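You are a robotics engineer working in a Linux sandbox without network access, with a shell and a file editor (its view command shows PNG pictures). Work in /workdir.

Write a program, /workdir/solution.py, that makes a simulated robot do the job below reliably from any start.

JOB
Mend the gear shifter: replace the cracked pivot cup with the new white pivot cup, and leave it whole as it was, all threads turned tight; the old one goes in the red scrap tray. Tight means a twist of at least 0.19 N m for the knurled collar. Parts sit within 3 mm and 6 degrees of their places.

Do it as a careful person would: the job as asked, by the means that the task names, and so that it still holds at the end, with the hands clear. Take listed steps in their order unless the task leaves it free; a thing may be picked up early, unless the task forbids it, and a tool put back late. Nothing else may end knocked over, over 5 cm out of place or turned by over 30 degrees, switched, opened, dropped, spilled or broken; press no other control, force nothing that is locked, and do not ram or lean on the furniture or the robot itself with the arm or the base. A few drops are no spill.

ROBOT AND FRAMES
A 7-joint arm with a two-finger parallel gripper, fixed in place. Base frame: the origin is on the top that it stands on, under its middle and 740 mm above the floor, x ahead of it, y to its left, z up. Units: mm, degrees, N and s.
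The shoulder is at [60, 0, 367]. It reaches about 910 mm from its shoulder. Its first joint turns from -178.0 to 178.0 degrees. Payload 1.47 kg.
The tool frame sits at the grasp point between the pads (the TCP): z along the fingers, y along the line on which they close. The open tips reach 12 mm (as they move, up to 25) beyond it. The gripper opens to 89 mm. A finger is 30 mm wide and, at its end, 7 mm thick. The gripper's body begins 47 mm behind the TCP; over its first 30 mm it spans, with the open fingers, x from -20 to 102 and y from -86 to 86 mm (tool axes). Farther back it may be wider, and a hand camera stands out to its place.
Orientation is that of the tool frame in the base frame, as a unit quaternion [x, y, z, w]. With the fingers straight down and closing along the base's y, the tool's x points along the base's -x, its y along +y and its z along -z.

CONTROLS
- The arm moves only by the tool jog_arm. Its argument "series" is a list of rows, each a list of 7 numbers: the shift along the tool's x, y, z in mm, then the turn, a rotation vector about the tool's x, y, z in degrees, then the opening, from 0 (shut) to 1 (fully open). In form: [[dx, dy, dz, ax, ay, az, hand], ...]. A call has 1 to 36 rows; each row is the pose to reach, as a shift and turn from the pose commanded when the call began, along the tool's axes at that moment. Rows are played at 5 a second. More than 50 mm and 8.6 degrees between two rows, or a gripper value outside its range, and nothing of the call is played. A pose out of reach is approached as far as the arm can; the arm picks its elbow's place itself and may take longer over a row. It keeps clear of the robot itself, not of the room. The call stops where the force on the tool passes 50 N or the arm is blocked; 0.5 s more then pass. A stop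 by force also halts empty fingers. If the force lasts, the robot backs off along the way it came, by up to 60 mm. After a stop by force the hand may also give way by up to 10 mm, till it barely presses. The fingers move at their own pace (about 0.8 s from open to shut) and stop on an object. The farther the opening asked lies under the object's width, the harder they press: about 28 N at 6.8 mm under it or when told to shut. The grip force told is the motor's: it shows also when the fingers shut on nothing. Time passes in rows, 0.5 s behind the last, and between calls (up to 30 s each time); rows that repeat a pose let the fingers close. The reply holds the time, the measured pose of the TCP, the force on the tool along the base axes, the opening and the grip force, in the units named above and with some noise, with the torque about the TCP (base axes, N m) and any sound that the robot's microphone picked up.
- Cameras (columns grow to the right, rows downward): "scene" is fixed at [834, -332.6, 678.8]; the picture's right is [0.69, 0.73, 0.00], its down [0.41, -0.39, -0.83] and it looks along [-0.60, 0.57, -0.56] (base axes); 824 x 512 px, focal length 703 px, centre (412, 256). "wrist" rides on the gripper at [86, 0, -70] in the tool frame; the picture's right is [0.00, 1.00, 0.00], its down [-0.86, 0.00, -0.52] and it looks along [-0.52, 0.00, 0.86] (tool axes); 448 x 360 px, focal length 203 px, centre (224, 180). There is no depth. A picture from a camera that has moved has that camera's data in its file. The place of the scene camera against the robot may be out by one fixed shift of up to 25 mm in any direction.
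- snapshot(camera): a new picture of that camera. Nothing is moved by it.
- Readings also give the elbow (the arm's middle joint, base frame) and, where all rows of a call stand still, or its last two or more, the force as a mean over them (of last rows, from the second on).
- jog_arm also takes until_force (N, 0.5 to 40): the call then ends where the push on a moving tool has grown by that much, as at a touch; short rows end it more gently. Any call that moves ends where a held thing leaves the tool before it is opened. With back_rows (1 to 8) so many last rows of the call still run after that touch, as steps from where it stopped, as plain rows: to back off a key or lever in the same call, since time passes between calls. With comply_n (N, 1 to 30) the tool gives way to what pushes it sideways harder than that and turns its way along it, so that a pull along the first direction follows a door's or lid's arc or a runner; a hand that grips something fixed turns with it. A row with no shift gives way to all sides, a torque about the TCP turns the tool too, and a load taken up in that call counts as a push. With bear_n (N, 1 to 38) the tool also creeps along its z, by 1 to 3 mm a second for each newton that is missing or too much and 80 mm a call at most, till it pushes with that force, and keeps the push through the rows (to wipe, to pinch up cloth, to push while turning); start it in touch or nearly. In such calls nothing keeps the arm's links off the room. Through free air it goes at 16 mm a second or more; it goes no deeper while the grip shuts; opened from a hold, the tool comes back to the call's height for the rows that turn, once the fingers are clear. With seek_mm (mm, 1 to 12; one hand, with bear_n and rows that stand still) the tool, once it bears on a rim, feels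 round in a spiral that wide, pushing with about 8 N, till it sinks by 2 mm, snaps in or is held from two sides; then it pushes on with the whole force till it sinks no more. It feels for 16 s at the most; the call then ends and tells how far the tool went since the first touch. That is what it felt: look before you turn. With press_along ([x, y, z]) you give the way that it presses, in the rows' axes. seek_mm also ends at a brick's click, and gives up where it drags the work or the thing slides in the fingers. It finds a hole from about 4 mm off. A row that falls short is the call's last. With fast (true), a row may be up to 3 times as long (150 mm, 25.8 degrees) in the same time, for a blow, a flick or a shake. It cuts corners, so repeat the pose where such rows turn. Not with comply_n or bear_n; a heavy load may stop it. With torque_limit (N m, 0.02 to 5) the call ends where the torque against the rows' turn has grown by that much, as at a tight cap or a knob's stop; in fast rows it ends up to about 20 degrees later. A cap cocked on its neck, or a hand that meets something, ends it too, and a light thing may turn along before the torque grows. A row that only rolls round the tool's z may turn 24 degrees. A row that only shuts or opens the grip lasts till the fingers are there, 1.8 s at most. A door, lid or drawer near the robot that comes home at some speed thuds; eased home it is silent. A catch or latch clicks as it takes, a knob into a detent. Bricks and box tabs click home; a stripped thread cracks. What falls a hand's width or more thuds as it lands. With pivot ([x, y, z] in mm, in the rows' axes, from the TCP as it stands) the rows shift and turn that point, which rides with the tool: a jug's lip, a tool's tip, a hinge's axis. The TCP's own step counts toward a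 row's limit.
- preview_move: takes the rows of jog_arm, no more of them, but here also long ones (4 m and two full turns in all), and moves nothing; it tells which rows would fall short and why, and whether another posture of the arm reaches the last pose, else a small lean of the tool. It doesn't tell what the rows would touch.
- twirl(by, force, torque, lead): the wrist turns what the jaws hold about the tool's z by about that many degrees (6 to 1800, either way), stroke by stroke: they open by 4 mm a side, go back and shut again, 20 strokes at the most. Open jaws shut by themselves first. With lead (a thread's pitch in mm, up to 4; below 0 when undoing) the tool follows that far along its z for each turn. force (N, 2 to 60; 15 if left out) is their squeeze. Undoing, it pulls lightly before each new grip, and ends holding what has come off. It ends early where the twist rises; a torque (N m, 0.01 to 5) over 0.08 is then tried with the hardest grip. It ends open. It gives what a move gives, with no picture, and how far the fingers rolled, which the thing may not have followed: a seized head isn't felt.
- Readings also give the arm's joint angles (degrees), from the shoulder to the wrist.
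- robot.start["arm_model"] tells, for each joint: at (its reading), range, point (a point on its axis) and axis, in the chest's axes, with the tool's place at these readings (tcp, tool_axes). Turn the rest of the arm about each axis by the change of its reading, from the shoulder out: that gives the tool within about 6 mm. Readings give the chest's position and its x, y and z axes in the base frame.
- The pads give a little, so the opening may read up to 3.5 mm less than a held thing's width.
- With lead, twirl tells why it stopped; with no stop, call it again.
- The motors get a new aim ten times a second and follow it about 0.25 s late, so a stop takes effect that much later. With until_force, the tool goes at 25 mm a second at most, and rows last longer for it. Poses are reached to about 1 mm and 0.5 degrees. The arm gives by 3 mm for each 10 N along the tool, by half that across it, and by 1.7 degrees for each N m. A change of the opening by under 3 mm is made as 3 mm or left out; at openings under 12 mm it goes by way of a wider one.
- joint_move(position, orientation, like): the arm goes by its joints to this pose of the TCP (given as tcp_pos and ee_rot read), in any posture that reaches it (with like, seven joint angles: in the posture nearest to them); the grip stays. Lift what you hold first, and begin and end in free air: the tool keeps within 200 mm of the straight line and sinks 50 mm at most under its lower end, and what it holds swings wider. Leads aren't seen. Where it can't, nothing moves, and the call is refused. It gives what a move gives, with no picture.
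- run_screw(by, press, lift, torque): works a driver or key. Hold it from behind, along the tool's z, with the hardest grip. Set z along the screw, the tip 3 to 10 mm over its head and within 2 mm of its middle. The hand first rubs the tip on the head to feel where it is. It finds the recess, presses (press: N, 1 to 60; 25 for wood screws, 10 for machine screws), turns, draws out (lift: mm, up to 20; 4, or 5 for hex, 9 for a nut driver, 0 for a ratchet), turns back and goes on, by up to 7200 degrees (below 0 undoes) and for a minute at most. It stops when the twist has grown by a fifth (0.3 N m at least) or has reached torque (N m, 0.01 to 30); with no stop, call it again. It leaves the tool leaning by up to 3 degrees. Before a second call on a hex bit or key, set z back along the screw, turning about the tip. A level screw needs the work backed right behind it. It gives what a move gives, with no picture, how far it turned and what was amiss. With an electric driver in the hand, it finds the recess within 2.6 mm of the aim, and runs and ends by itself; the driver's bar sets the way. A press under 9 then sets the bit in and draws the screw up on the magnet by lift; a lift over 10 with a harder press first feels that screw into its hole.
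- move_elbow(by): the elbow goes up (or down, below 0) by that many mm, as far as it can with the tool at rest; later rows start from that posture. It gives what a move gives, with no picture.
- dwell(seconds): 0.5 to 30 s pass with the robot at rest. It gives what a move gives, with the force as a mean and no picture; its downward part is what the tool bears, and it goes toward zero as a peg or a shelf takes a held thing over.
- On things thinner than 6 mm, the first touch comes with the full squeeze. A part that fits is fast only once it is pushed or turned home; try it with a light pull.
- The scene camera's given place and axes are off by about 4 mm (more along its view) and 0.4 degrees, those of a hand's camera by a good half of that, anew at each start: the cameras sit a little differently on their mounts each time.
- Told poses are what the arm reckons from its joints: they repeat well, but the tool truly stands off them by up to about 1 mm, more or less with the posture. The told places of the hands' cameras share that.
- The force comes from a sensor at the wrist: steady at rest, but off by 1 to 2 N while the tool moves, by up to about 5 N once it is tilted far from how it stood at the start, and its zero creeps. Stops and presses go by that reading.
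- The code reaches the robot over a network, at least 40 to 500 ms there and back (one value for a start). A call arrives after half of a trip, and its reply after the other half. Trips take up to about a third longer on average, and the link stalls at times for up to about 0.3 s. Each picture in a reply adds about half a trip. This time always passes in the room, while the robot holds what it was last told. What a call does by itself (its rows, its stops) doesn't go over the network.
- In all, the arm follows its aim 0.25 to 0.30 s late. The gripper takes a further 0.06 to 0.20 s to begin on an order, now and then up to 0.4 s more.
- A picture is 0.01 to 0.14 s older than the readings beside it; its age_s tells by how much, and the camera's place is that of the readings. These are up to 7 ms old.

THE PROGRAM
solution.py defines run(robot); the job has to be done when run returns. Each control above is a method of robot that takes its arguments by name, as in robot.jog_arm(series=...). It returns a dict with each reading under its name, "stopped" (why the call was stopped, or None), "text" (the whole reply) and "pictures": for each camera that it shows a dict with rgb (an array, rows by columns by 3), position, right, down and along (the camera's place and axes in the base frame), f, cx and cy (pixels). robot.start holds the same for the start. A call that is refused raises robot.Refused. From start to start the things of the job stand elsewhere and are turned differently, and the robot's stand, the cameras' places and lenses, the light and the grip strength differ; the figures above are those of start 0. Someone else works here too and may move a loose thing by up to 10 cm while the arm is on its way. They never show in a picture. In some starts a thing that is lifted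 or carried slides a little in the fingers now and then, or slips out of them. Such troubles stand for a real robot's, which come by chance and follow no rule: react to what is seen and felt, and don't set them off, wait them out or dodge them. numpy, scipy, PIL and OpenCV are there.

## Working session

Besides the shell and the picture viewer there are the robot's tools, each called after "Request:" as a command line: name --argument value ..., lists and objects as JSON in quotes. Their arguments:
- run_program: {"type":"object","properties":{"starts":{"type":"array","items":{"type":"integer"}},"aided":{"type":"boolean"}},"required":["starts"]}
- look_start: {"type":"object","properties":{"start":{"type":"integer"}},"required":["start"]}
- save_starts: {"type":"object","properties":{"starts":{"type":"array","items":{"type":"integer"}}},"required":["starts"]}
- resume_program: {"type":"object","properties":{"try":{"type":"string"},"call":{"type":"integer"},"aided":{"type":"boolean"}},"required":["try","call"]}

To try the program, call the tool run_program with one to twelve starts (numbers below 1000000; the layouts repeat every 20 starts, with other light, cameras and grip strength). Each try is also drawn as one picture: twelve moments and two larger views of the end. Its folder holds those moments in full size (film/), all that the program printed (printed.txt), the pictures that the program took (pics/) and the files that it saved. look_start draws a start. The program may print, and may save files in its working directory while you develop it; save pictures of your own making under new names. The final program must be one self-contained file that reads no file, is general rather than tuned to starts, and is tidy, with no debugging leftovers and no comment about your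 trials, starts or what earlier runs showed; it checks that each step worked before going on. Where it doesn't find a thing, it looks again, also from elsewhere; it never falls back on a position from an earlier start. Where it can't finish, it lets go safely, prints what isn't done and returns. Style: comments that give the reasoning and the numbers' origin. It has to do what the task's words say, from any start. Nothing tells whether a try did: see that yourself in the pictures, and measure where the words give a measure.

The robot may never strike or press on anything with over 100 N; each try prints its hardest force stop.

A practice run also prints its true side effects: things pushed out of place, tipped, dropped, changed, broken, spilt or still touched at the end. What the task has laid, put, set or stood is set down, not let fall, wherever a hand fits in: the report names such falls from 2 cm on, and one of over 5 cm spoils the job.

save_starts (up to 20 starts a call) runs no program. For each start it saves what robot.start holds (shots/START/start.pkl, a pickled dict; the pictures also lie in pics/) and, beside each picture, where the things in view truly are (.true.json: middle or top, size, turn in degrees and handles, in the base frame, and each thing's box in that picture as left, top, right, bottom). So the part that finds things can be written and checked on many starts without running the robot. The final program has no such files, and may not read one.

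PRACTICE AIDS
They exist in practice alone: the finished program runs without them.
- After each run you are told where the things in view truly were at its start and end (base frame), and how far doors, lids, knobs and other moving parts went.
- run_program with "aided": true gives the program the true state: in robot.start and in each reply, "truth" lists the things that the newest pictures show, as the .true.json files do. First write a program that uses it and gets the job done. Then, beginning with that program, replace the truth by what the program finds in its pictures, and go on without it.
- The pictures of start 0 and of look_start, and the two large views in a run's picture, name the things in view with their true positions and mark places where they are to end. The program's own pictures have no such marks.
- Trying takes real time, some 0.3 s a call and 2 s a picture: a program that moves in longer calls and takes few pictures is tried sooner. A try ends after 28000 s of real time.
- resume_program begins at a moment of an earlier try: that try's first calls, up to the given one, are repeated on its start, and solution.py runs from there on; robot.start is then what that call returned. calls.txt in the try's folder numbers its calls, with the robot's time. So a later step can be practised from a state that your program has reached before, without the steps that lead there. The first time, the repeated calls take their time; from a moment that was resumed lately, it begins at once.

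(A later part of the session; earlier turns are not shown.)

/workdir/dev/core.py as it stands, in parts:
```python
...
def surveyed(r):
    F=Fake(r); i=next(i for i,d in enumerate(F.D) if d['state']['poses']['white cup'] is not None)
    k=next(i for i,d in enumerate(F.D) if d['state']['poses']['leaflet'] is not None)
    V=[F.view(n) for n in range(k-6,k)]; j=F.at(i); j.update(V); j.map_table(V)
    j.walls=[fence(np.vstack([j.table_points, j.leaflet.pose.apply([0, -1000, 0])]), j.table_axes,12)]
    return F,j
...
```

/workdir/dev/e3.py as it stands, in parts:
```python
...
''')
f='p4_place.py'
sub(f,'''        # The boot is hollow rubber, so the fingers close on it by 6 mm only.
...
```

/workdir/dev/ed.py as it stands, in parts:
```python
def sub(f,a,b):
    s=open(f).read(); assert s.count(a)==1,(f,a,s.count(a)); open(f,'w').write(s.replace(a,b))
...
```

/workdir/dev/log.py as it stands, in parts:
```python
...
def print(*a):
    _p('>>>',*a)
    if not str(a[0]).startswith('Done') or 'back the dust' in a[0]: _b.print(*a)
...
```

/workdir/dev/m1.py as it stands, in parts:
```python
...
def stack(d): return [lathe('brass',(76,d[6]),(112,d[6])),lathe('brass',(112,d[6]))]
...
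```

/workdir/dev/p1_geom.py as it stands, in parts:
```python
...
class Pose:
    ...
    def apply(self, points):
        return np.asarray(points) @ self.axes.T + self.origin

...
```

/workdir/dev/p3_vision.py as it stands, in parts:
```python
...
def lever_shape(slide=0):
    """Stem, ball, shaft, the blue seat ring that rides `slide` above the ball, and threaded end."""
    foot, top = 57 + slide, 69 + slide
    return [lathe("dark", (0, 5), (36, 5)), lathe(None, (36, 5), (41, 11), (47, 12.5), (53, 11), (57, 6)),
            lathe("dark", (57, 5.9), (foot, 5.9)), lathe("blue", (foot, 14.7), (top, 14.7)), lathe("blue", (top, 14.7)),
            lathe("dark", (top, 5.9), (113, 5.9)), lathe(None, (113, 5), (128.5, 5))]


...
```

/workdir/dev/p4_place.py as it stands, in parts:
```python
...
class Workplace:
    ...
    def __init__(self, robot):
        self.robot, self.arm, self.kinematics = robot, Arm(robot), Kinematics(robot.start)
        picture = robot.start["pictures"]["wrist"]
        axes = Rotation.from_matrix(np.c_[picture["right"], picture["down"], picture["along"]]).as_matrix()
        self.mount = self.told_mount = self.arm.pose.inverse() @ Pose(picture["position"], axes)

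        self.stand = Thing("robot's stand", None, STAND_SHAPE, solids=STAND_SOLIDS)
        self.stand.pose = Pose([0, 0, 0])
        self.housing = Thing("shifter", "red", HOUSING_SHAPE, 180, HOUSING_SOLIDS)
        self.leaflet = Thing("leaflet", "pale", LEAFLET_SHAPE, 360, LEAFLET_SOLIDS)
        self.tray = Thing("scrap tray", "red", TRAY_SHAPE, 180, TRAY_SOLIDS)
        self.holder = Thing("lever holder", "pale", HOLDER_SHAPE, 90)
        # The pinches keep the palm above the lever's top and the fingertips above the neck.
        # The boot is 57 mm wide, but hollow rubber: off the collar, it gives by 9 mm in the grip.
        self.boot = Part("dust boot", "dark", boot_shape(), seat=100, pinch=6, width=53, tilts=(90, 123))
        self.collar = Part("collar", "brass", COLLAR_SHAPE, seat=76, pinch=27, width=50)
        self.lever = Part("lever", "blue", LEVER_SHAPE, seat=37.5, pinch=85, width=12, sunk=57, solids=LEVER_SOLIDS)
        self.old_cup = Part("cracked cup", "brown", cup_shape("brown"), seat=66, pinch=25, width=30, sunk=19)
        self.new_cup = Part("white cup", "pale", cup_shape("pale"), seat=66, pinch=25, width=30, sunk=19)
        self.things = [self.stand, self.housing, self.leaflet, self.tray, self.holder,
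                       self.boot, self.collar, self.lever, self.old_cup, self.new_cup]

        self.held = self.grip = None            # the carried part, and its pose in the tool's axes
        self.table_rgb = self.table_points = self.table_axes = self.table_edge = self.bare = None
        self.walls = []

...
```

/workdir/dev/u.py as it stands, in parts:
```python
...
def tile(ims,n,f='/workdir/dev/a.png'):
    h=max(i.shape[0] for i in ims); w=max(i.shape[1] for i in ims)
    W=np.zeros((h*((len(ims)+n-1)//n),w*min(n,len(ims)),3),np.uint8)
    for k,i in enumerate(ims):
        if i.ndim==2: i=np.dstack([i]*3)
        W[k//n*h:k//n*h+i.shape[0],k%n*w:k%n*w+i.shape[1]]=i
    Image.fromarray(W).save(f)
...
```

```bash
cd /workdir/dev; cat p5_job.py
```

```text
# -------------------------------------------------------------------------------------- the job

PAD = 20                  # the pads take a part this far beyond the TCP, 5 mm from their tips
LEANS = (0, 15, -15, 25, -25, 33, -33, 45, 55)      # below -35 the camera would meet the table
LEAD = 1.5                # the collar's thread: mm a turn, and four turns long
STROKE = 128              # the hand turns the collar between this roll and its opposite
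TIGHT = 0.3               # N m: half as much again as asked for; the pads slip at about 0.4
ATTEMPTS = 5


class Job(Workplace):
    """Each step can be begun again from wherever a failed attempt has left its part."""

    # ---- taking a part

    def grasps(self, part, leans):
        """(cost, hand pose) pairs that close across the part, however it stands or lies."""
        axis, tilt = part.pose.axis, np.eye(3)
        if abs(axis[2]) > 0.9:
            tilt = turn_between(UP, axis * np.sign(axis[2]))
            pinch = part.pose.apply([0, 0, part.pinch if axis[2] > 0 else min(part.pinch, part.height - part.pinch)])
            yaws = bearing(pinch - SHOULDER) + 180 - np.array(ROLLS)
        else:
            pinch = part.pose.apply([0, 0, max(part.pinch, 18)])    # leaves the tips room to stand it up
            yaws = bearing(axis) + np.array([0, 180])
        for yaw in yaws:
            for lean in leans:
                axes = tilt @ hand_axes(yaw, lean)
                hand = Pose(pinch - PAD * axes[:, 2], axes)
                hand = hand.raised(max(2 - hand.apply(hand_skin(part.width))[:, 2].min(), 0))
                righting = self.righting_lean(hand.inverse() @ part.pose)
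                awkward = (abs(righting) / 5 + 10 * (abs(righting) > 1) + abs(lean) / 8
                           + 2 * max(righting - 95, -35 - righting, 0))
                if abs(roll_of(hand)) < 160:
                    yield abs(roll_of(hand)) / 15 + awkward, hand

    @staticmethod
    def righting_lean(grip):
        """The lean of the hand at which a part that is held like this is upright."""
        return float(np.degrees(np.arctan2(grip.axis[0], -grip.axis[2])))

    def pick(self, part, leans=LEANS):
        """Close the fingers on a part. It may be moved until the last moment, so it is looked at
        from above and once more between the open fingers."""
        arm = self.arm
        for attempt in range(ATTEMPTS):
            arm.set_opening(part.opening)
            planned, pile = part.centre(), self.pile(part.pose.origin)
            hand = self.choose(self.grasps(part, leans if len(pile) == 1 else [0]), pile)
            self.travel(self.hover(hand, pile))
            if not self.sight(part):
                self.search(part)
                continue
            shift = part.centre() - planned
            if np.linalg.norm(shift) > 8:
                continue
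            hand, planned = hand.shifted(shift), part.centre()
            above = self.hover(hand, pile)
            arm.line(above)
            if arm.line(hand, step=5, until_force=4):
                raise Failed(f"something is in the way to the {part.name}")
            if self.on_shifter(part) or self.sight(part) or attempt > 1:    # the fingers may hide it
                shift = part.centre() - planned
                if np.linalg.norm(shift) < 4:
                    arm.line(hand.shifted(shift))
                    if arm.grip(part.width):
                        self.grip = arm.aim.inverse() @ part.pose
                        return
                    arm.set_opening(part.opening)
            arm.line(above)
        raise Failed(f"the {part.name} could not be gripped")

    def take(self, part, leans=LEANS):
        """Pick a part and lift it clear of what it sits in or on."""
        self.pick(part, leans)
        if part is self.collar and self.on_shifter(part):
            self.unscrew()
        self.held = part
        if self.arm.line(self.hover(self.arm.aim, self.pile(part.pose.origin)), step=5, until_force=15):
            self.held = None
            raise Failed(f"the {part.name} is stuck")

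    def take_straight(self, part):
        """Hold a part along the fingers. One that has fallen over, or stands where only a leaning
        hand fits, is first stood up in the open."""
        for _ in range(ATTEMPTS):
            self.take(part)
            if abs(self.righting_lean(self.grip)) < 3:
                return
            self.park()
        raise Failed(f"the {part.name} could not be stood up")

    # ---- putting it down

    def placing(self, spots, lean=None, rolls=ROLLS, but=()):
        """The hand pose that rests the held part on the best of these (cost, place) pairs."""
        lean = self.righting_lean(self.grip) if lean is None else lean
        return self.choose([(cost + abs(roll) / 15,
                             self.held.resting(spot, hand_pose(spot, roll, lean).axes @ self.grip.axes) @ self.grip.inverse())
                            for cost, spot in spots for roll in rolls], but)

    def lower(self, hand, slack=22, seek=False):
        """Let the held part down until it bears. One that has slid in the fingers bears a little
        early; more than `slack` early, it has caught (nothing here is under 29 mm high)."""
        arm, depth = self.arm, hand.origin[2]
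        arm.line(hand.raised(arm.aim.origin[2] - depth))
        arm.to_height(depth - 6, step=2.5, until_force=4)
        if seek and arm.height > depth + slack:
            arm.follow([arm.aim] * 3, bear_n=8, seek_mm=6)
            if arm.height > depth + 3:
                arm.to_height(depth - 6, step=2, until_force=4)
        if arm.height > depth + slack:
            raise Failed(f"the {self.held.name} caught on its way down")

    def let_go(self, part, pose):
        """Open, draw back, and see that the part has stayed in that pose."""
        self.arm.set_opening(part.opening)
        self.held, part.pose = None, pose
        self.arm.line(self.hover(self.arm.aim, self.pile(pose.origin)), step=12)
        if pose.axis[2] < 0.99 or not self.sight(part):     # a tilted part settles in another one
            self.search(part)

    def free_spots(self):
        """A few (cost, place) pairs on the bare table: roomy, in easy reach and near the shifter."""
        reach = np.linalg.norm((self.bare - SHOULDER)[:, :2], axis=1)
        spots = self.bare[(reach > 320) & (reach < 620)]
        room = np.min([distance_to(self.known() + [self.table_edge], spots + z * UP) for z in (10, 80, 150)], axis=0)
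        costs = (np.linalg.norm(spots - self.housing.pose.origin, axis=1) / 10 - np.minimum(room, 130)) / 3
        chosen = []
        for i in np.argsort(costs):
            if len(chosen) < 6 and all(flat_distance(spots[i], spot) > 70 for _, spot in chosen):
                chosen.append((costs[i], spots[i]))
        return chosen

    def park(self):
        """Set the held part aside, as nearly upright as the hand can lean. From up to 45 degrees a
        squat part then tips onto its foot; one that was upside down gets as far as its side."""
        part, lean = self.held, self.righting_lean(self.grip)
        if part is self.lever:
            if self.stand_lever():
                return
            lean -= 90 * np.sign(lean)
        hand = self.placing(self.free_spots(), np.clip(lean, min(LEANS), max(LEANS)))
        self.travel(self.hover(hand, []))
        self.lower(hand)
        self.let_go(part, hand @ self.grip)

    def approach(self, thing, placing):
        """Bring the held part over a loose thing, which may have been moved; returns placing()."""
        for _ in range(ATTEMPTS):
            planned, hand = thing.centre(), placing()
            self.travel(self.hover(hand, [thing]).raised(20))
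            if not self.sight(thing):
                self.search(thing)
            elif flat_distance(thing.centre(), planned) < 8:
                return hand.shifted(thing.centre() - planned)
        raise Failed(f"the {thing.name} does not stay in its place")

    def stand_lever(self):
        """Upright, the lever keeps its seat ring. If the hand has no room at the holder, the hole
        of the parked collar serves as well. False if it has room at neither."""
        def placing(stand):
            floor = stand.pose.origin + (4 if stand is self.holder else 0) * UP
            return self.placing([(0, floor)], but=[stand])

        for stand in self.known([thing for thing in self.things if thing not in (self.holder, self.collar)]):
            try:
                placing(stand)
            except NoRoom:
                continue
            hand = self.approach(stand, lambda: placing(stand))
            self.lower(hand, seek=True)
            self.let_go(self.lever, hand @ self.grip)
            if stand is self.collar:                    # its wide hole lets the lever lean
                self.search(self.lever)
            return True
        return False

    # ---- the thread

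    def regrip_collar(self, roll):
        """The collar stays on its thread while the hand turns back."""
        collar = self.collar
        self.arm.set_opening(collar.width + 12)
        self.arm.roll_to(roll)
        self.arm.line(hand_pose(collar.pose.apply([0, 0, collar.pinch + PAD]), roll))
        if not self.arm.grip(collar.width):
            raise Failed("the collar is not between the fingers")

    def turn_collar(self, roll, **options):
        before = self.arm.roll()
        stopped = self.arm.roll_to(roll, LEAD, **options)
        height = self.collar.pose.origin[2] - LEAD * (self.arm.roll() - before) / 360
        self.collar.pose = Pose(at_height(self.collar.pose.origin, max(height, self.collar.seat)))
        return stopped

    def unscrew(self):
        """Four turns take six strokes. After each, a light pull tells whether the collar is free."""
        for _ in range(10):
            self.turn_collar(-STROKE)
            level = self.arm.aim
            if not self.arm.line(level.raised(8), step=1, until_force=5):
                return
            self.arm.line(level)
            self.regrip_collar(STROKE)
        raise Failed("the collar does not come off its thread")

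    def screw(self):
        """Run the collar down until it resists, then tighten it in steps of 3 degrees (0.05 N m)."""
        for _ in range(10):
            if self.turn_collar(STROKE, torque_limit=0.2):
                break
            self.regrip_collar(-STROKE)
        else:
            raise Failed("the collar does not take its thread")
        self.regrip_collar(0)
        for _ in range(25):
            self.arm.roll_to(self.arm.roll() + 3)
            if self.arm.twist > TIGHT:
                return
        raise Failed("the collar does not get tight")

    # ---- the steps

    def remove(self, part):
        self.take(part)
        self.park()

    def scrap(self, part):
        def placing():
            """The middle of the tray's floor, or as near to that as the arm gets with ease."""
            return self.placing([(np.hypot(x, y) / 5, self.tray.pose.apply([x, y, 4]))
                                 for x in (0, 22, -22, 44, -44) for y in (0, 16, -16)], lean, ROLLS[::2])

        def in_tray():
            return np.all(np.abs(self.tray.pose.local(part.centre())) < [68, 52, 30])

        try:
            self.take(part)
        except NoRoom:
            if in_tray():                               # it has slipped into a corner
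                return
            raise
        lean = yaw_and_lean(self.arm.aim.axes)[1][1]
        try:
            hand = self.approach(self.tray, placing)
        except NoRoom:                                  # a hand that leans reaches farther
            lean = 33
            self.park()
            self.take(part, [lean])
            hand = self.approach(self.tray, placing)
        self.lower(hand)
        self.let_go(part, hand @ self.grip)
        if not in_tray():
            raise Failed(f"the {part.name} is not in the tray")

    def install(self, part):
        self.take_straight(part)
        threaded = part is self.collar
        seat = at_height(self.housing.pose.origin, part.seat + 4 * LEAD * threaded)
        pile = self.pile(seat)
        hand = self.placing([(0, seat)], rolls=[-STROKE] if threaded else ROLLS, but=pile)
        self.travel(self.hover(hand, pile))
        # The cup can catch on the socket's rim, only 15 mm above its seat. The squeezed boot bears
        # on the collar, 12 mm above its seat; let go, it springs round and slides home.
        self.lower(hand, slack=9 if part is self.new_cup else 22, seek=True)
        if threaded:
            self.held, part.pose = None, Pose(seat)
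            self.screw()
        self.let_go(part, Pose(at_height(seat, part.seat)))
        if not self.on_shifter(part) or part.pose.origin[2] != part.seat:
            raise Failed(f"the {part.name} is not in its seat")

    def regroup(self):
        """After a failed attempt: get the hand free and empty, and know where everything is."""
        arm, part = self.arm, self.held
        if part and arm.held_width is not None:
            arm.line(self.hover(arm.aim, self.pile(arm.aim.apply([0, 0, PAD]))), step=5, until_force=15)
            self.bare = self.bare[np.linalg.norm((self.bare - arm.aim.origin)[:, :2], axis=1) > 90]
            self.park()                                 # elsewhere: something may have been put here
            return
        self.held = None
        if part:
            part.pose = part.resting(at_height(part.centre(arm.pose @ self.grip), 0), np.eye(3))
        self.back_off(215)
        if part:
            self.find_dropped(part)
        elif self.new_cup.pose:
            self.review()

    def find_dropped(self, part):
        if flat_distance(part.pose.origin, self.housing.pose.origin) < 10:  # it may be back in its seat
            part.pose = Pose(at_height(self.housing.pose.origin, part.seat))
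            if self.sight(part):
                return
        self.search(part)

    def back_off(self, height):
        self.arm.set_opening(min(self.arm.width + 20, FULL_OPENING))
        try:
            self.arm.line(overhead(self.arm.aim, max(self.arm.height, height)), step=12)
        except Failed:
            self.straighten()

    def persist(self, step, *arguments):
        for attempt in range(ATTEMPTS):
            try:
                if attempt:
                    self.regroup()
                return step(*arguments)
            except (Failed, self.robot.Refused) as trouble:
                print(f"Attempt {attempt + 1} failed: {trouble}.")
                if attempt == ATTEMPTS - 1:
                    raise

    def withdraw(self):
        """Leave the hand empty and well above the work; what it holds is set down first."""
        try:
            if self.held and self.arm.held_width is not None:
                self.arm.to_height(0, step=3, until_force=4)
            self.back_off(320)
        except (Failed, self.robot.Refused) as trouble:
            print(f"The hand could not be taken clear: {trouble}.")

    def mend(self):
        steps = [("find the shifter, the white cup and the tray", self.survey),
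                 ("take off the dust boot", self.remove, self.boot),
                 ("unscrew the collar", self.remove, self.collar),
                 ("lift out the lever with its seat ring", self.remove, self.lever),
                 ("put the cracked cup in the scrap tray", self.scrap, self.old_cup),
                 ("put in the white cup", self.install, self.new_cup),
                 ("put back the lever with its seat ring", self.install, self.lever),
                 ("screw the collar on tight", self.install, self.collar),
                 ("put back the dust boot", self.install, self.boot)]
        try:
            while steps:
                self.persist(*steps[0][1:])
                print(f"Done: {steps.pop(0)[0]}.")
        except (Failed, self.robot.Refused):
            print("Not done: " + "; ".join(step[0] for step in steps) + ".")
        self.withdraw()


def run(robot):
    Job(robot).mend()
```

```bash
cd /workdir/dev; cat log.py; echo ------; cat drop.py; echo -----; cat core.py; echo -----; cat ed.py; echo ----; cat sum.py; echo ----; cat mkset.py; echo; echo ----; cat t10.py; echo ---; cat t12.py; echo ---; cat t7.py; echo ---; cat v.py; echo ---; cat q.py; echo ---; cat drops.py
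```

```text
# ---- development log
import pickle as _pk, time as _time, builtins as _b, traceback as _tb
_STD=('time','tcp_pos','ee_rot','force','wrist_torque','grip_width','grip_force','joint angles','elbow','chest position','chest axes',"joints allow a turn about the tool's z of",'mean force')
_LF=open('log.txt','w')
def _p(*a): _b.print(*a,file=_LF,flush=True)
def print(*a):
    _p('>>>',*a)
    if not str(a[0]).startswith('Done') or 'back the dust' in a[0]: _b.print(*a)
def angle_between(a,b): return float(np.degrees(np.arccos(np.clip(a@b,-1,1))))
def _ps(p):
    if p is None: return 'None'
    return '%s tilt %.1f yaw %.0f'%(p.origin.round(1).tolist(),angle_between(p.axis,UP),bearing(p.axis if abs(p.axis[2])<.9999 else p.axes[:,0]))
class _Log:
    def __init__(s,robot): s._r=robot; s.start=robot.start; s.Refused=robot.Refused; s.n=0; s.last=robot.start; s.seen={}; s.snaps=[]; s.truth={}
    due=None
    def inject(s,f,kw):
        j=_J[0]
        if not (j.held and j.arm.held_width) or s.due is None or 'bear_n' in kw: return f(**kw)
        rows=[list(r) for r in kw['series']]
        if s.due>=len(rows): s.due-=len(rows); return f(**kw)
        k=s.due; s.due=None; rows=(rows+rows[-1:]*3)[:k+3]; rows=[list(r) for r in rows]
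        for r in rows[k:]: r[6]=min((j.arm.width+22)/89,1)
        f(series=rows); s.n+=1; r=dict(f(series=[[0,0,0,0,0,0,0]])); r['stopped']='the held thing left the tool; the commanded pose is now the measured one'
        _p('>>> INJECT',j.held.name,'foot %.0f'%(Pose(r['tcp_pos'],j.arm.aim.axes)@j.grip).apply(j.held.points)[:,2].min(),r['tcp_pos']); return r
    def __getattr__(s,name):
        f=getattr(s._r,name)
        def call(**kw):
            s.n+=1
            try: r=s.inject(f,kw) if name=='jog_arm' else f(**kw)
            except s.Refused as e: _p(f'#{s.n}',name,'REFUSED',e); raise
            if name=='snapshot':
                s.snaps.append(dict(n=s.n,cam=kw['camera'],pic=r['pictures'][kw['camera']],truth=r.get('truth'),last={k:v for k,v in s.last.items() if k not in('pictures','truth')}))
                _p(f'#{s.n} snap {len(s.snaps)-1}',kw['camera'])
                for t in r.get('truth') or []:
                    s.truth[t['name']]=t
                    v=(t.get('centre'),t.get('yaw'),t.get('tilt'),t.get('foot_top_z'))
                    if s.seen.get(t['name'])!=v and t['name']!='scrap': _p('      T',t['name'],*v)
                    s.seen[t['name']]=v
            elif 'tcp_pos' in r:
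                s.last=r; R=Rotation.from_quat(r['ee_rot']).as_matrix(); y,l=yaw_and_lean(R)
                _p(f'#{s.n}',name[:5],{k:v for k,v in kw.items() if k not in('series','position','orientation','like')} or '','t',r['time'],r['tcp_pos'],'yaw %.0f lean %.0f %.0f'%(y,l[0],l[1]),'F',r.get('mean force',r['force']),'Tz',r['wrist_torque'][2],'w',r['grip_width'],r['grip_force'],'q',[round(q) for q in r['joint angles']],*[l[:110] for l in r['text'].split('\n') if l.split(':')[0] not in _STD])
            else: _p(f'#{s.n}',name,r['text'][:300])
            return r
        return call
_bf=best_fit
def best_fit(thing,guesses,views,*a,**k):
    p,q=_bf(thing,guesses,views,*a,**k); _p('   FIT',thing.name,len(views),'views',_ps(p),'q %.2f'%q); return p,q
_rm=roomiest
def roomiest(options,gap_of):
    t=_time.process_time()
    try: b=_rm(options,gap_of)
    except Failed: _p('   PLAN none'); raise
    _p('   PLAN',(b.origin.round(1).tolist(),'roll %.0f'%roll_of(b),yaw_and_lean(b.axes)[1].round().tolist()) if isinstance(b,Pose) else [round(x) for x in b],'tight %.0f'%gap_of(b),'%.1fs'%(_time.process_time()-t)); return b
_cal=calibrate
def calibrate(sh,v,m):
    r=_cal(sh,v,m); _p('   CAL',_ps(sh.pose),(m.inverse()@r[0]).origin.round(1),'%.2f'%r[1]); return r
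def _wrap(name):
    f=getattr(Job,name)
    def g(s,*a,**k):
        _p('  >',name,*[x.name for x in a if isinstance(x,Thing)]); r=f(s,*a,**k)
        if name in('inspect','search'): _p('  <',name,r,_ps(a[0].pose))
        return r
    setattr(Job,name,g)
for _n in ('pick','park','lower','let_go','inspect','search','regroup','screw','unscrew','find','review','straighten'): _wrap(_n)
_J=[None]; _DROP={}
_ini=Job.__init__
def _init(s,r): _J[0]=s; _ini(s,r); s.rng=np.random.default_rng(int(r.start['pictures']['wrist']['rgb'].sum())); s.dropped=set()
Job.__init__=_init
_ps_=Job.persist
def _persist(s,step,*a):
    s.robot.due=None
    if a and s.rng.random()<_DROP.get(a[0].name,0): s.robot.due=int(s.rng.integers(10,38))
    return _ps_(s,step,*a)
Job.persist=_persist
_lk=Job.look
def _look(s):
    v=_lk(s); P=lambda p: p and (p.origin,p.axes)
    s.robot.snaps[-1]['state']=dict(mount=P(s.mount),rgb=s.table_rgb,poses={t.name:P(t.pose) for t in s.things},held=s.held and s.held.name,grip=P(s.grip)); return v
Job.look=_look
_run=run
def run(robot):
    L=_Log(robot); t=_time.process_time()
    try: _run(L)
    except Exception: print(_tb.format_exc()[-900:])
    finally:
        _pk.dump(dict(start=dict(robot.start),snaps=L.snaps),open('snaps.pkl','wb')); print('cpu',round(_time.process_time()-t),'snaps',len(L.snaps))
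------
_DROP.update({'dust boot':.5,'collar':.5,'lever':.3,'cracked cup':.6,'white cup':.8})
-----
import os; os.environ['OPENBLAS_NUM_THREADS']='1'
for f in ('p1_geom','p2_arm','p3_vision','p4_place','p5_job'): exec(compile(open(f'/workdir/dev/{f}.py').read(),f,'exec'))
from u import *
from layouts import layout
import time,sys
np.set_printoptions(suppress=True,linewidth=170,precision=2)
def tpose(t): return Pose([*t['centre'][:2],t.get('foot_top_z',[0])[0]],about_z(t['yaw']))
def angle_between(a,b): return float(np.degrees(np.arccos(np.clip(a@b,-1,1))))
def ps(p): return 'None' if p is None else '%s tilt %.1f yaw %.0f'%(p.origin.round(1).tolist(),angle_between(p.axis,UP),bearing(p.axis if abs(p.axis[2])<.9999 else p.axes[:,0]))
def draw(v,*tp,k=1,crop=None):
    im=cv2.resize(v.raw,None,fx=k,fy=k,interpolation=cv2.INTER_CUBIC)
    for t,p in tp:
        if p is not None:
            for a in v.project(p.apply(v.outline(t,p)[0]))*k: cv2.circle(im,tuple(int(x) for x in a),0 if k<4 else 1,(0,255,0),-1)
    return cut(v,im,crop,k) if crop is not None else im
def cut(v,im,c,k,h=150):
    u=v.project(c)*k; return cv2.getRectSubPix(im,(2*h,2*h),(float(u[0]),float(u[1])))
def cmap(v,c,k=1,crop=None):
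    im=cv2.resize((v.colours[c]*255*(.3+.7*v.free)).astype(np.uint8),None,fx=k,fy=k); return cut(v,im,crop,k) if crop is not None else im
class Fake:
    def __init__(s,run):
        d=snaps(run); s.start=d['start']; s.D=d['snaps']; s.job=Job(s)
    def snapshot(s,camera): return {'pictures':{camera:s.D[s.i]['pic']}}
    def at(s,i):
        s.i=i; j=s.job; sn=s.D[i]; st=sn['state']; P=lambda p: p and Pose(*p)
        j.arm._read(sn['last']); j.arm.aim=j.arm.pose; j.arm.opening=j.arm.width; j.mount=P(st['mount']); j.table_rgb=st['rgb']; j.grip=P(st['grip']); j.held=None
        for t in j.things:
            t.pose=P(st['poses'].get(t.name))
            if t.name==st['held']: j.held=t
        return j
    def view(s,i):
        v=s.at(i).look(); v.raw=s.D[i]['pic']['rgb']; return v
def surveyed(r):
    F=Fake(r); i=next(i for i,d in enumerate(F.D) if d['state']['poses']['white cup'] is not None)
    k=next(i for i,d in enumerate(F.D) if d['state']['poses']['leaflet'] is not None)
    V=[F.view(n) for n in range(k-6,k)]; j=F.at(i); j.update(V); j.map_table(V)
    j.walls=[fence(np.vstack([j.table_points, j.leaflet.pose.apply([0, -1000, 0])]), j.table_axes,12)]
    return F,j
def gaps(j,h,but=()):
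    skin=hand_skin(j.held.opening if j.held else j.arm.opening); nm=lambda t:getattr(t,'name','wall')
    a=min((t(h.apply(skin)).min(),nm(t)) for t in j.known(but)+j.walls); q=j.kinematics.solve(h)
    if q is None: return 'hand %.0f %s, no ik'%a
    c,r=j.kinematics.forearm(q); b=min(((t(c)-r).min(),nm(t)) for t in j.known([j.stand])+j.walls)
    return 'hand %.0f %s, arm %.0f %s, deck %.0f, lee %.0f q %s'%(*a,*b,(DECK(c)-r).min(),j.kinematics.leeway(q),q.round().astype(int))
def case(c):
    F=Fake.__new__(Fake); F.start=c['start']; F.D=c['snaps']; F.job=Job(F); n=len(F.D)
    V=[F.view(i) for i in range(n-3,n)]; j=F.job; j.table_edge=lambda p:100
    return j,next(t for t in j.things if t.name==c['name']),V
-----
def sub(f,a,b):
    s=open(f).read(); assert s.count(a)==1,(f,a,s.count(a)); open(f,'w').write(s.replace(a,b))
def span(f,a,b,new):
    s=open(f).read(); i=s.index(a); j=s.index(b,i) if b else len(s); open(f,'w').write(s[:i]+new+s[j:])
----
import sys,re,glob,collections
Q=collections.defaultdict(list)
for f in sorted(sum([glob.glob('/workdir/runs/%s*/log.txt'%a) for a in sys.argv[1:]],[])):
    L=open(f).read().split('\n'); r=f.split('/')[-2]; ev=[]; step=0; gaps=[]; tz=[]; fmax=0
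    for i,l in enumerate(L):
        if l.startswith('>>> Done'): step+=1
        m=re.match(r'   FIT (.*) (\d+) views .* q (\S+)',l)
        if m: Q[(m[1],min(int(m[2]),6),step)].append((float(m[3]),r[4:]))
        m=re.search(r'tight (\d+)',l)
        if m and int(m[1])>14: gaps.append('%d:%s'%(step,m[1]))
        if l.startswith('  > straighten'): ev.append('straighten%d'%step)
        if 'bear_n' in l: ev.append('seek%d'%step)
        if l.startswith('  > search'): ev.append('search%d:%s'%(step,l[11:]))
        if l.startswith('>>> Att') or l.startswith('>>> Not') or 'REFUSED' in l: ev.append('[%d %s]'%(step,l[22:70]))
        if 'out of reach' in l and l[0]=='#': ev.append('short%d'%step)
        if l.startswith('  > let_go collar') and step==7: tz+=re.findall(r'Tz (\S+)',L[i-1])
        if l.startswith('   CAL'): Q[('cal',0,0)].append((float(l.split()[-1]),r[4:]))
        m=re.search(r' F (\[.*?\])',l)
        if m: fmax=max(fmax,sum(x*x for x in eval(m[1]))**.5)
    print(r,'steps',step,'Tz',*tz,'F %.0f'%fmax,'gaps',*gaps,'|',*ev)
for k in sorted(Q): v=sorted(Q[k]); print(k,len(v),'med',v[len(v)//2][0],v[:3])
----
from core import *
import re
NM={'dust boot':'rubber dust boot','collar':'knurled collar','lever':'shift lever','cracked cup':'cracked pivot cup','white cup':'white pivot cup','scrap tray':'red scrap tray','lever holder':'lever holder'}
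out=pickle.load(open('/tmp/set.pkl','rb')) if os.path.exists('/tmp/set.pkl') else []
for f in sorted(sum([glob.glob('/workdir/runs/%s*/log.txt'%a) for a in sys.argv[1:]],[])):
    r=f.split('/')[-2]; cases=[]; name=None
    if any(c['run']==r for c in out): continue
    for l in open(f):
        m=re.match(r'  > inspect (.*)',l)
        if m: name=m[1]; ids=[]
        m=re.match(r'#\d+ snap (\d+)',l)
        if m and name: ids.append(int(m[1]))
        if l.startswith('  < inspect') and name: cases.append((name,ids,l.strip()[10:])); name=None
    if not cases: continue
    d=snaps(r); D=d['snaps']; last=None; rep=0
    for name,ids,res in cases:
        T=[t for i in ids[-4:] for t in D[i]['truth'] or [] if t['name']==NM[name]] or [t for i in range(max(ids[0]-3,0),ids[-1]) for t in D[i]['truth'] or [] if t['name']==NM[name] and r=='017_start147']
        if not T: print('no truth',r,name,ids[-1],res); continue
        key=(name,tuple(T[-1]['centre'])); rep=rep+1 if key==last else 0; last=key
        if rep>1: continue
        st=dict(d['start']); st['pictures']={'wrist':{k:v for k,v in st['pictures']['wrist'].items() if k!='rgb'}}
        out.append(dict(run=r,name=name,ids=ids,res=res,T=T[-1],start=st,snaps=[D[i] for i in ids[-4:]]))
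pickle.dump(out,open('/tmp/set.pkl','wb'))
for i,c in enumerate(out): print(i,c['run'],c['name'],c['ids'][-1],len(c['ids']),c['T']['centre'],c['T'].get('tilt'),'|',c['res'])

----
from core import *
S=pickle.load(open('/tmp/set.pkl','rb')); ims=[]
for i in map(int,sys.argv[1:]):
    c=S[i]; j,t,V=case(c); ctr=np.array(c['T']['centre'])
    for v in V:
        im=cut(v,cv2.resize(v.raw,None,fx=2,fy=2,interpolation=cv2.INTER_CUBIC),ctr,2,75); cv2.putText(im,'%d t%d'%(i,c['T']['tilt']),(2,12),0,.4,(0,255,0)); ims.append(im)
tile(ims,9)
---
from core import *
S=pickle.load(open('/tmp/set.pkl','rb'))
ANY=SLIDING+TURNING+RISING+TIPPING
for i in map(int,sys.argv[1:]):
    c=S[i]; j,t,V=case(c); V=[v.past(j.look_alikes(t)) for v in V]; T=np.array(c['T']['centre']); t0=time.time()
    pose,q=j.recognise(t,V,Grid(t.centre(),140,4),[np.eye(3)],(0,35,70,100),SLIDING+RISING,4); t1=time.time()
    ctr=t.centre(pose); R=[]
    for A in [np.eye(3),turn([180,0,0])]+tilted((45,90,130),45):
        p,sh=fit_edges(t,Pose(ctr-A[:,2]*t.height/2,A),V,ANY,reaches=(6,4,3,2,1,1)); R.append((sh,match(t,p,V),angle_between(p.axis,UP),np.linalg.norm(t.centre(p)-T)))
    R.sort(reverse=True); o=[]
    for r in R:
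        if all(abs(r[2]-x[2])>15 for x in o): o.append(r)
    print(i,c['name'],'T',c['T']['tilt'],'loc %.0f q %.2f'%(np.linalg.norm(ctr-T),q),*['| e%.2f m%.2f t%.0f d%.0f'%r for r in o[:3]],'%.1f %.1fs'%(t1-t0,time.time()-t1))
---
# offline planning check on surveyed layouts
from core import *
import re
seen=set()
for f in sorted(glob.glob('/workdir/runs/01[235]*/log.txt'))[::-1]:
    r=f.split('/')[-2]; s=int(r.split('start')[1])%20
    if s in seen or (len(sys.argv)>1 and str(s) not in sys.argv[1:]): continue
    F=Fake(r)
    if 'state' not in F.D[0]: continue
    i=next(i for i,d in enumerate(F.D) if d['state']['poses']['white cup'] is not None)
    seen.add(s); j=F.job
    k=next(i for i,d in enumerate(F.D) if d['state']['poses']['leaflet'] is not None)
    V=[F.view(n) for n in range(k-6,k)]; j=F.at(i); j.update(V); j.map_table(V)
    j.walls=[fence(np.vstack([j.table_points, j.leaflet.pose.apply([0, -1000, 0])]), j.table_axes,12)]
    def show(h,but=()): return '%s roll %.0f lean %.0f tight %.0f q %s'%(h.origin.round().astype(int),roll_of(h),yaw_and_lean(h.axes)[1][1],j.tightness([h],but),j.kinematics.solve(h).round().astype(int))
    t=time.time(); j.arm.opening=51
    try: o=show(j.choose(j.grasps(j.new_cup,LEANS),[j.new_cup]),[j.new_cup])
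    except NoRoom: o='none'
    print(s,r,'cup',o,'%.1fs'%(time.time()-t))
    j.held=j.old_cup; j.grip=hand_pose(j.old_cup.pose.apply([0,0,45]),0).inverse()@j.old_cup.pose; t=time.time()
    try:
        h=j.placing([(np.hypot(x, y) / 5, j.tray.pose.apply([x, y, 4])) for x in (0, 22, -22, 44, -44) for y in (0, 16, -16)],0); o=show(h)+str(j.tray.pose.local(h.origin).round())
    except NoRoom: o='none'
    print('              tray',o,'%.1fs'%(time.time()-t))
---
from u import *
import sys
ims=[]; n=4; k=1
for a in sys.argv[1:]:
    if a[0]=='n': n=int(a[1:]); continue
    if a[0]=='k': k=float(a[1:]); continue
    run,ids=a.split(':'); D=snaps(run)['snaps']
    for i in ids.split(','):
        for j in (range(int(i.split('..')[0]),int(i.split('..')[1])+1) if '..' in i else [int(i)]):
            im=D[j]['pic']['rgb']; kk=k*448/im.shape[1]; im=cv2.resize(im,None,fx=kk,fy=kk,interpolation=cv2.INTER_AREA if kk<1 else cv2.INTER_CUBIC)
            cv2.putText(im,str(j),(3,14),0,0.5,(0,255,0)); ims.append(im)
tile(ims,n)
---
import sys,re,glob
for f in sorted(sum([glob.glob('/workdir/runs/%s*/log.txt'%a) for a in sys.argv[1:]],[])):
    step=0; o={}
    for l in open(f):
        if l.startswith('>>> Done'): step+=1
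        m=re.search(r'^#(\d+).* t (\S+) (\[.*?\]) yaw \S+ lean (\S+ \S+) .* q (\[.*?\])',l)
        if not m: continue
        q=eval(m[5])
        if abs(q[4])>60 or q[5]<5 or q[3]>170:
            if step not in o or abs(q[4])>abs(o[step][3][4]): o[step]=(m[1],m[3],m[4],q)
    for s,v in o.items(): print(f.split('/')[-2],s,*v)
---
import sys,re,glob
NM={'dust boot':'rubber dust boot','collar':'knurled collar','lever':'shift lever','cracked cup':'cracked pivot cup','white cup':'white pivot cup'}
for f in sorted(sum([glob.glob('/workdir/runs/%s*/log.txt'%a) for a in sys.argv[1:]],[])):
    L=open(f).read().split('\n'); print(f.split('/')[-2]); part=None; snap=0
    for i,l in enumerate(L):
        m=re.match(r'  > pick (.*)',l)
        if m: part=m[1]
        m=re.search(r'^#(\d+) snap (\d+)',l)
        if m: snap=int(m[2])
        if 'slipped out' in l and l.startswith('>>>'):
            inj=[x for x in L[i-4:i] if 'INJECT' in x]; call=[x for x in L[i-4:i] if x[0]=='#'][-1].split()[0]
            j=next((k for k in range(i+1,len(L)) if L[k].startswith('>>> Done') or L[k].startswith('>>> Att') or L[k].startswith('>>> Not')),len(L)-1)
            k=next((k for k in range(i,j) if L[k].startswith('  < inspect')),j)
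            T=[x.strip()[2+len(NM.get(part,'')):] for x in L[i:k] if x.strip().startswith('T '+NM.get(part,'?'))]
            print('  ',call,'s%d'%snap,part,re.search(r'foot \d+',inj[0])[0] if inj else 'REAL','| T',T[-1] if T else '-','|',L[k][12:] if k<j else '-','| insp',sum(x.startswith('  < inspect') for x in L[i:j]),'|','ok' if 'Done' in L[j] else L[j][22:60])
```

View /workdir/start0/pics/000_scene.png

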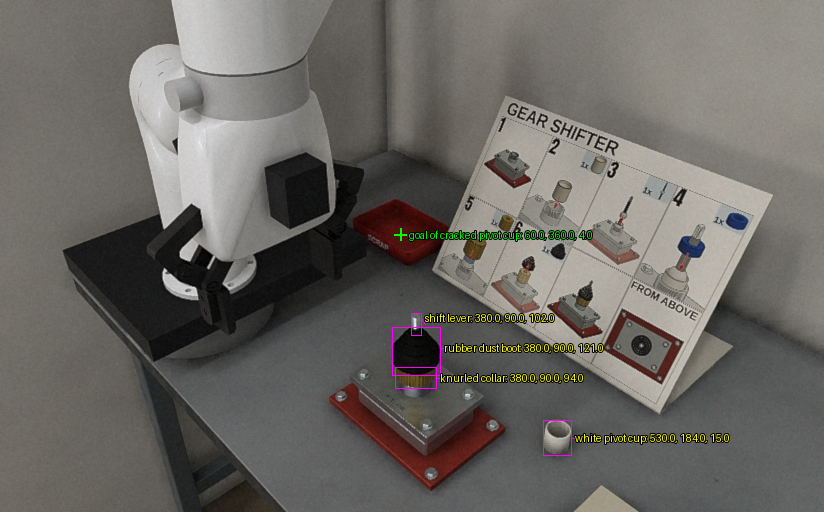

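```bash
cd /workdir; ls runs | tr '\n' ' '; ls runs/017_start128; cat runs/017_start128/printed.txt | head -40; cat dev/u.py; cat dev/layouts.py; ls -la /tmp/set.pkl; df -h /workdir /tmp
```

```text
002_start0 003_start0 004_start0 005_start0 006_start0 007_start0 008_start14 008_start15 008_start4 009_start21 009_start22 009_start23 009_start25 009_start26 009_start29 009_start31 009_start32 009_start33 009_start34 010_start40 010_start41 010_start44 010_start47 010_start48 010_start50 010_start53 010_start55 010_start56 010_start57 010_start58 010_start59 011_start21 011_start22 011_start34 011_start47 012_start22 012_start23 012_start25 012_start26 012_start29 012_start31 012_start32 012_start44 012_start48 012_start55 012_start57 012_start58 013_start60 013_start61 013_start62 013_start63 013_start64 013_start65 013_start66 013_start67 013_start70 013_start73 013_start76 013_start79 014_start100 014_start101 014_start102 014_start103 014_start104 014_start105 014_start106 014_start107 014_start109 014_start112 014_start114 014_start118 015_start120 015_start121 015_start122 015_start123 015_start124 015_start128 015_start131 015_start135 015_start137 015_start62 015_start66 015_start70 016_start137 017_start128 017_start137 017_start143 017_start144 017_start145 017_start146 017_start147 017_start154 017_start155 017_start156 017_start157 017_start158 calls.txt
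film
film.png
log.txt
pics
printed.txt
snaps.pkl
solution.py
Attempt 1 failed: the arm fell short (stopped in row 16: the arm was blocked (upper arm on something outside); the commanded pose is now the measured one).
Attempt 2 failed: the arm fell short (stopped in row 3: the arm was blocked (upper arm on something outside); the commanded pose is now the measured one).
Attempt 3 failed: the arm fell short (stopped in row 3: the arm was blocked (upper arm on something outside); the commanded pose is now the measured one).
Attempt 4 failed: the arm fell short (stopped in row 4: the arm was blocked (upper arm on something outside); the commanded pose is now the measured one).
Attempt 5 failed: the arm fell short (stopped in row 13: the arm was blocked (upper arm on something outside); the commanded pose is now the measured one).
Not done: put the cracked cup in the scrap tray; put in the white cup; put back the lever with its seat ring; screw the collar on tight; put back the dust boot.
cpu 19 snaps 21
import pickle,json,numpy as np,cv2,glob
from PIL import Image
from scipy.spatial.transform import Rotation as Rot
def start(s): return pickle.load(open(f'/workdir/shots/{s}/start.pkl','rb'))
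def truth(s):
    T={}
    for c in ('scene','wrist'):
        for t in json.load(open(f'/workdir/shots/{s}/pics/000_{c}.true.json'))['things']: T[t['name']]=t
    return T
def pic(f):
    d=json.load(open(f[:-4]+'.json')); d={k:np.array(v) if isinstance(v,list) else v for k,v in d.items()}; d['rgb']=np.array(Image.open(f).convert('RGB')); return d
def proj(p,X):
    d=np.array(X,float)-p['position']; z=d@p['along']
    return np.stack([p['cx']+p['f']*(d@p['right'])/z,p['cy']+p['f']*(d@p['down'])/z],-1)
def ray(p,u,v): return p['along']+p['right']*(u-p['cx'])/p['f']+p['down']*(v-p['cy'])/p['f']
def hit(p,u,v,z):
    r=ray(p,u,v); return p['position']+r*(z-p['position'][2])/r[2]
def Rz(a): return Rot.from_euler('z',a,degrees=True).as_matrix()
class Canvas:
    def __init__(s,p,k=2): s.p=p; s.k=k; s.im=cv2.resize(p['rgb'],None,fx=k,fy=k,interpolation=cv2.INTER_CUBIC)
    def line(s,X,c=(0,255,0),closed=False):
        X=np.array(X,float)
        if ((X-s.p['position'])@s.p['along']).min()<5: return
        cv2.polylines(s.im,[((proj(s.p,X)*s.k-.5)*16).astype(np.int32)],closed,c,1,cv2.LINE_AA,4)
    def box(s,lo,hi,R=np.eye(3),t=np.zeros(3),c=(0,255,0)):
        q=[(lo[0],lo[1]),(hi[0],lo[1]),(hi[0],hi[1]),(lo[0],hi[1])]
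        for z in (lo[2],hi[2]): s.line(np.array([(*a,z) for a in q])@R.T+t,c,True)
        for a in q: s.line(np.array([(*a,lo[2]),(*a,hi[2])])@R.T+t,c)
    def circ(s,r,z,R=np.eye(3),t=np.zeros(3),c=(0,255,0)):
        a=np.linspace(0,2*np.pi,60); s.line(np.c_[r*np.cos(a),r*np.sin(a),z+0*a]@R.T+t,c)
    def ball(s,X,r,c=(255,255,0)):
        u=proj(s.p,X)*s.k; z=(X-s.p['position'])@s.p['along']
        if z>20: cv2.circle(s.im,tuple(int(v) for v in u),int(r*s.p['f']/z*s.k),c,1,cv2.LINE_AA)
def tile(ims,n,f='/workdir/dev/a.png'):
    h=max(i.shape[0] for i in ims); w=max(i.shape[1] for i in ims)
    W=np.zeros((h*((len(ims)+n-1)//n),w*min(n,len(ims)),3),np.uint8)
    for k,i in enumerate(ims):
        if i.ndim==2: i=np.dstack([i]*3)
        W[k//n*h:k//n*h+i.shape[0],k%n*w:k%n*w+i.shape[1]]=i
    Image.fromarray(W).save(f)
def snaps(run):
    return pickle.load(open(glob.glob(f'/workdir/runs/{run}/snaps.pkl')[0],'rb'))
from u import *
import re
src=open('/workdir/dev/aided.py').read(); TAB=eval(re.search(r'TAB=(\{.*\})\n',src)[1])
def layout(s):
    T={}
    for f in sorted(glob.glob('/workdir/runs/*/truth0.json')):
        if int(re.search(r'start(\d+)',f)[1])%20==s: T.update(json.load(open(f)))
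    T.update(truth(s))
    if 'leaflet' not in T and 'white pivot cup' in T and tuple(T['white pivot cup']['centre'][:2]) in TAB: T['leaflet']=TAB[tuple(T['white pivot cup']['centre'][:2])]
    return T
if __name__=='__main__':
  for s in range(20):
    T=layout(s); z=start(s); t=T.get('shift lever') or T.get('rubber dust boot')
    if not t: print(s,list(T),z['tcp_pos']); continue
    S=np.array(t['centre']); A=Rz(t['yaw']); f=lambda p:((np.array(p)-S)@A)[:2].round()
    o=[s,'S',S[:2],t['yaw'],'tcp',f(z['tcp_pos']),'base',f([0,0,0])]
    if 'white pivot cup' in T: o+=['cup',f(T['white pivot cup']['centre'])]
    if 'leaflet' in T:
        L=T['leaflet']; o+=['leaf',f(L['centre']),L['yaw']-t['yaw']]
        if 'white pivot cup' in T: o+=['cup in leaf',((np.array(T['white pivot cup']['centre'])-L['centre'])@Rz(L['yaw']))[:2].round()]
    print(*o)
-rw-r--r-- 1 agent agent 139787492 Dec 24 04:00 /tmp/set.pkl
Filesystem      Size  Used Avail Use% Mounted on
/dev/vda        252G  5.3G   76G   7% /
/dev/vda        252G  5.3G   76G   7% /
```

```bash
cd /workdir/dev; python3 - <<'E'
from ed import *
sub('p4_place.py','LEVER_SHAPE, seat','lever_shape(), seat')
E
cat > t13.py <<'E'
from core import *
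seen={}; ims={}
for f in sorted(glob.glob('/workdir/runs/01[2357]*/log.txt'))[::-1]:
    r=f.split('/')[-2]; s=int(r.split('start')[1])%20
    if s in seen: continue
    try: F,j=surveyed(r)
    except Exception as e: print(r,e); continue
    seen[s]=r
    k=5; im=np.zeros((320,320,3),np.uint8); P=lambda p:(np.c_[160-np.atleast_2d(p)[:,1]/k,190-np.atleast_2d(p)[:,0]/k]).astype(np.int32)
    g=np.stack(np.meshgrid(np.arange(320),np.arange(320)),-1); W=np.dstack([(190-g[...,1])*k,(160-g[...,0])*k,0*g[...,0]]).astype(float)
    im[j.walls[0](W)>0]=(40,40,70)
    for u,v in P(j.table_points):
        if 0<=u<320 and 0<=v<320: im[v,u]=(110,110,110)
    for t,c in ((j.stand,(0,200,200)),(j.housing,(255,0,0)),(j.leaflet,(255,255,255)),(j.tray,(255,100,100)),(j.holder,(255,255,0)),(j.new_cup,(0,255,0))):
        if t.pose:
            for _,p in t.shape: cv2.polylines(im,[cv2.convexHull(P(t.pose.apply(p)))],True,c)
    cv2.putText(im,str(s),(3,14),0,.5,(0,255,0)); ims[s]=im
pickle.dump(seen,open('/tmp/seen.pkl','wb')); print(seen)
tile([ims[s] for s in sorted(ims)],5)
E
python3 t13.py
```

```text
{18: '017_start158', 17: '017_start157', 16: '017_start156', 15: '017_start155', 14: '017_start154', 7: '017_start147', 6: '017_start146', 5: '017_start145', 4: '017_start144', 3: '017_start143', 8: '017_start128', 10: '015_start70', 2: '015_start62', 11: '015_start131', 1: '015_start121', 0: '015_start120', 19: '013_start79', 13: '013_start73', 12: '012_start32', 9: '012_start29'}
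```

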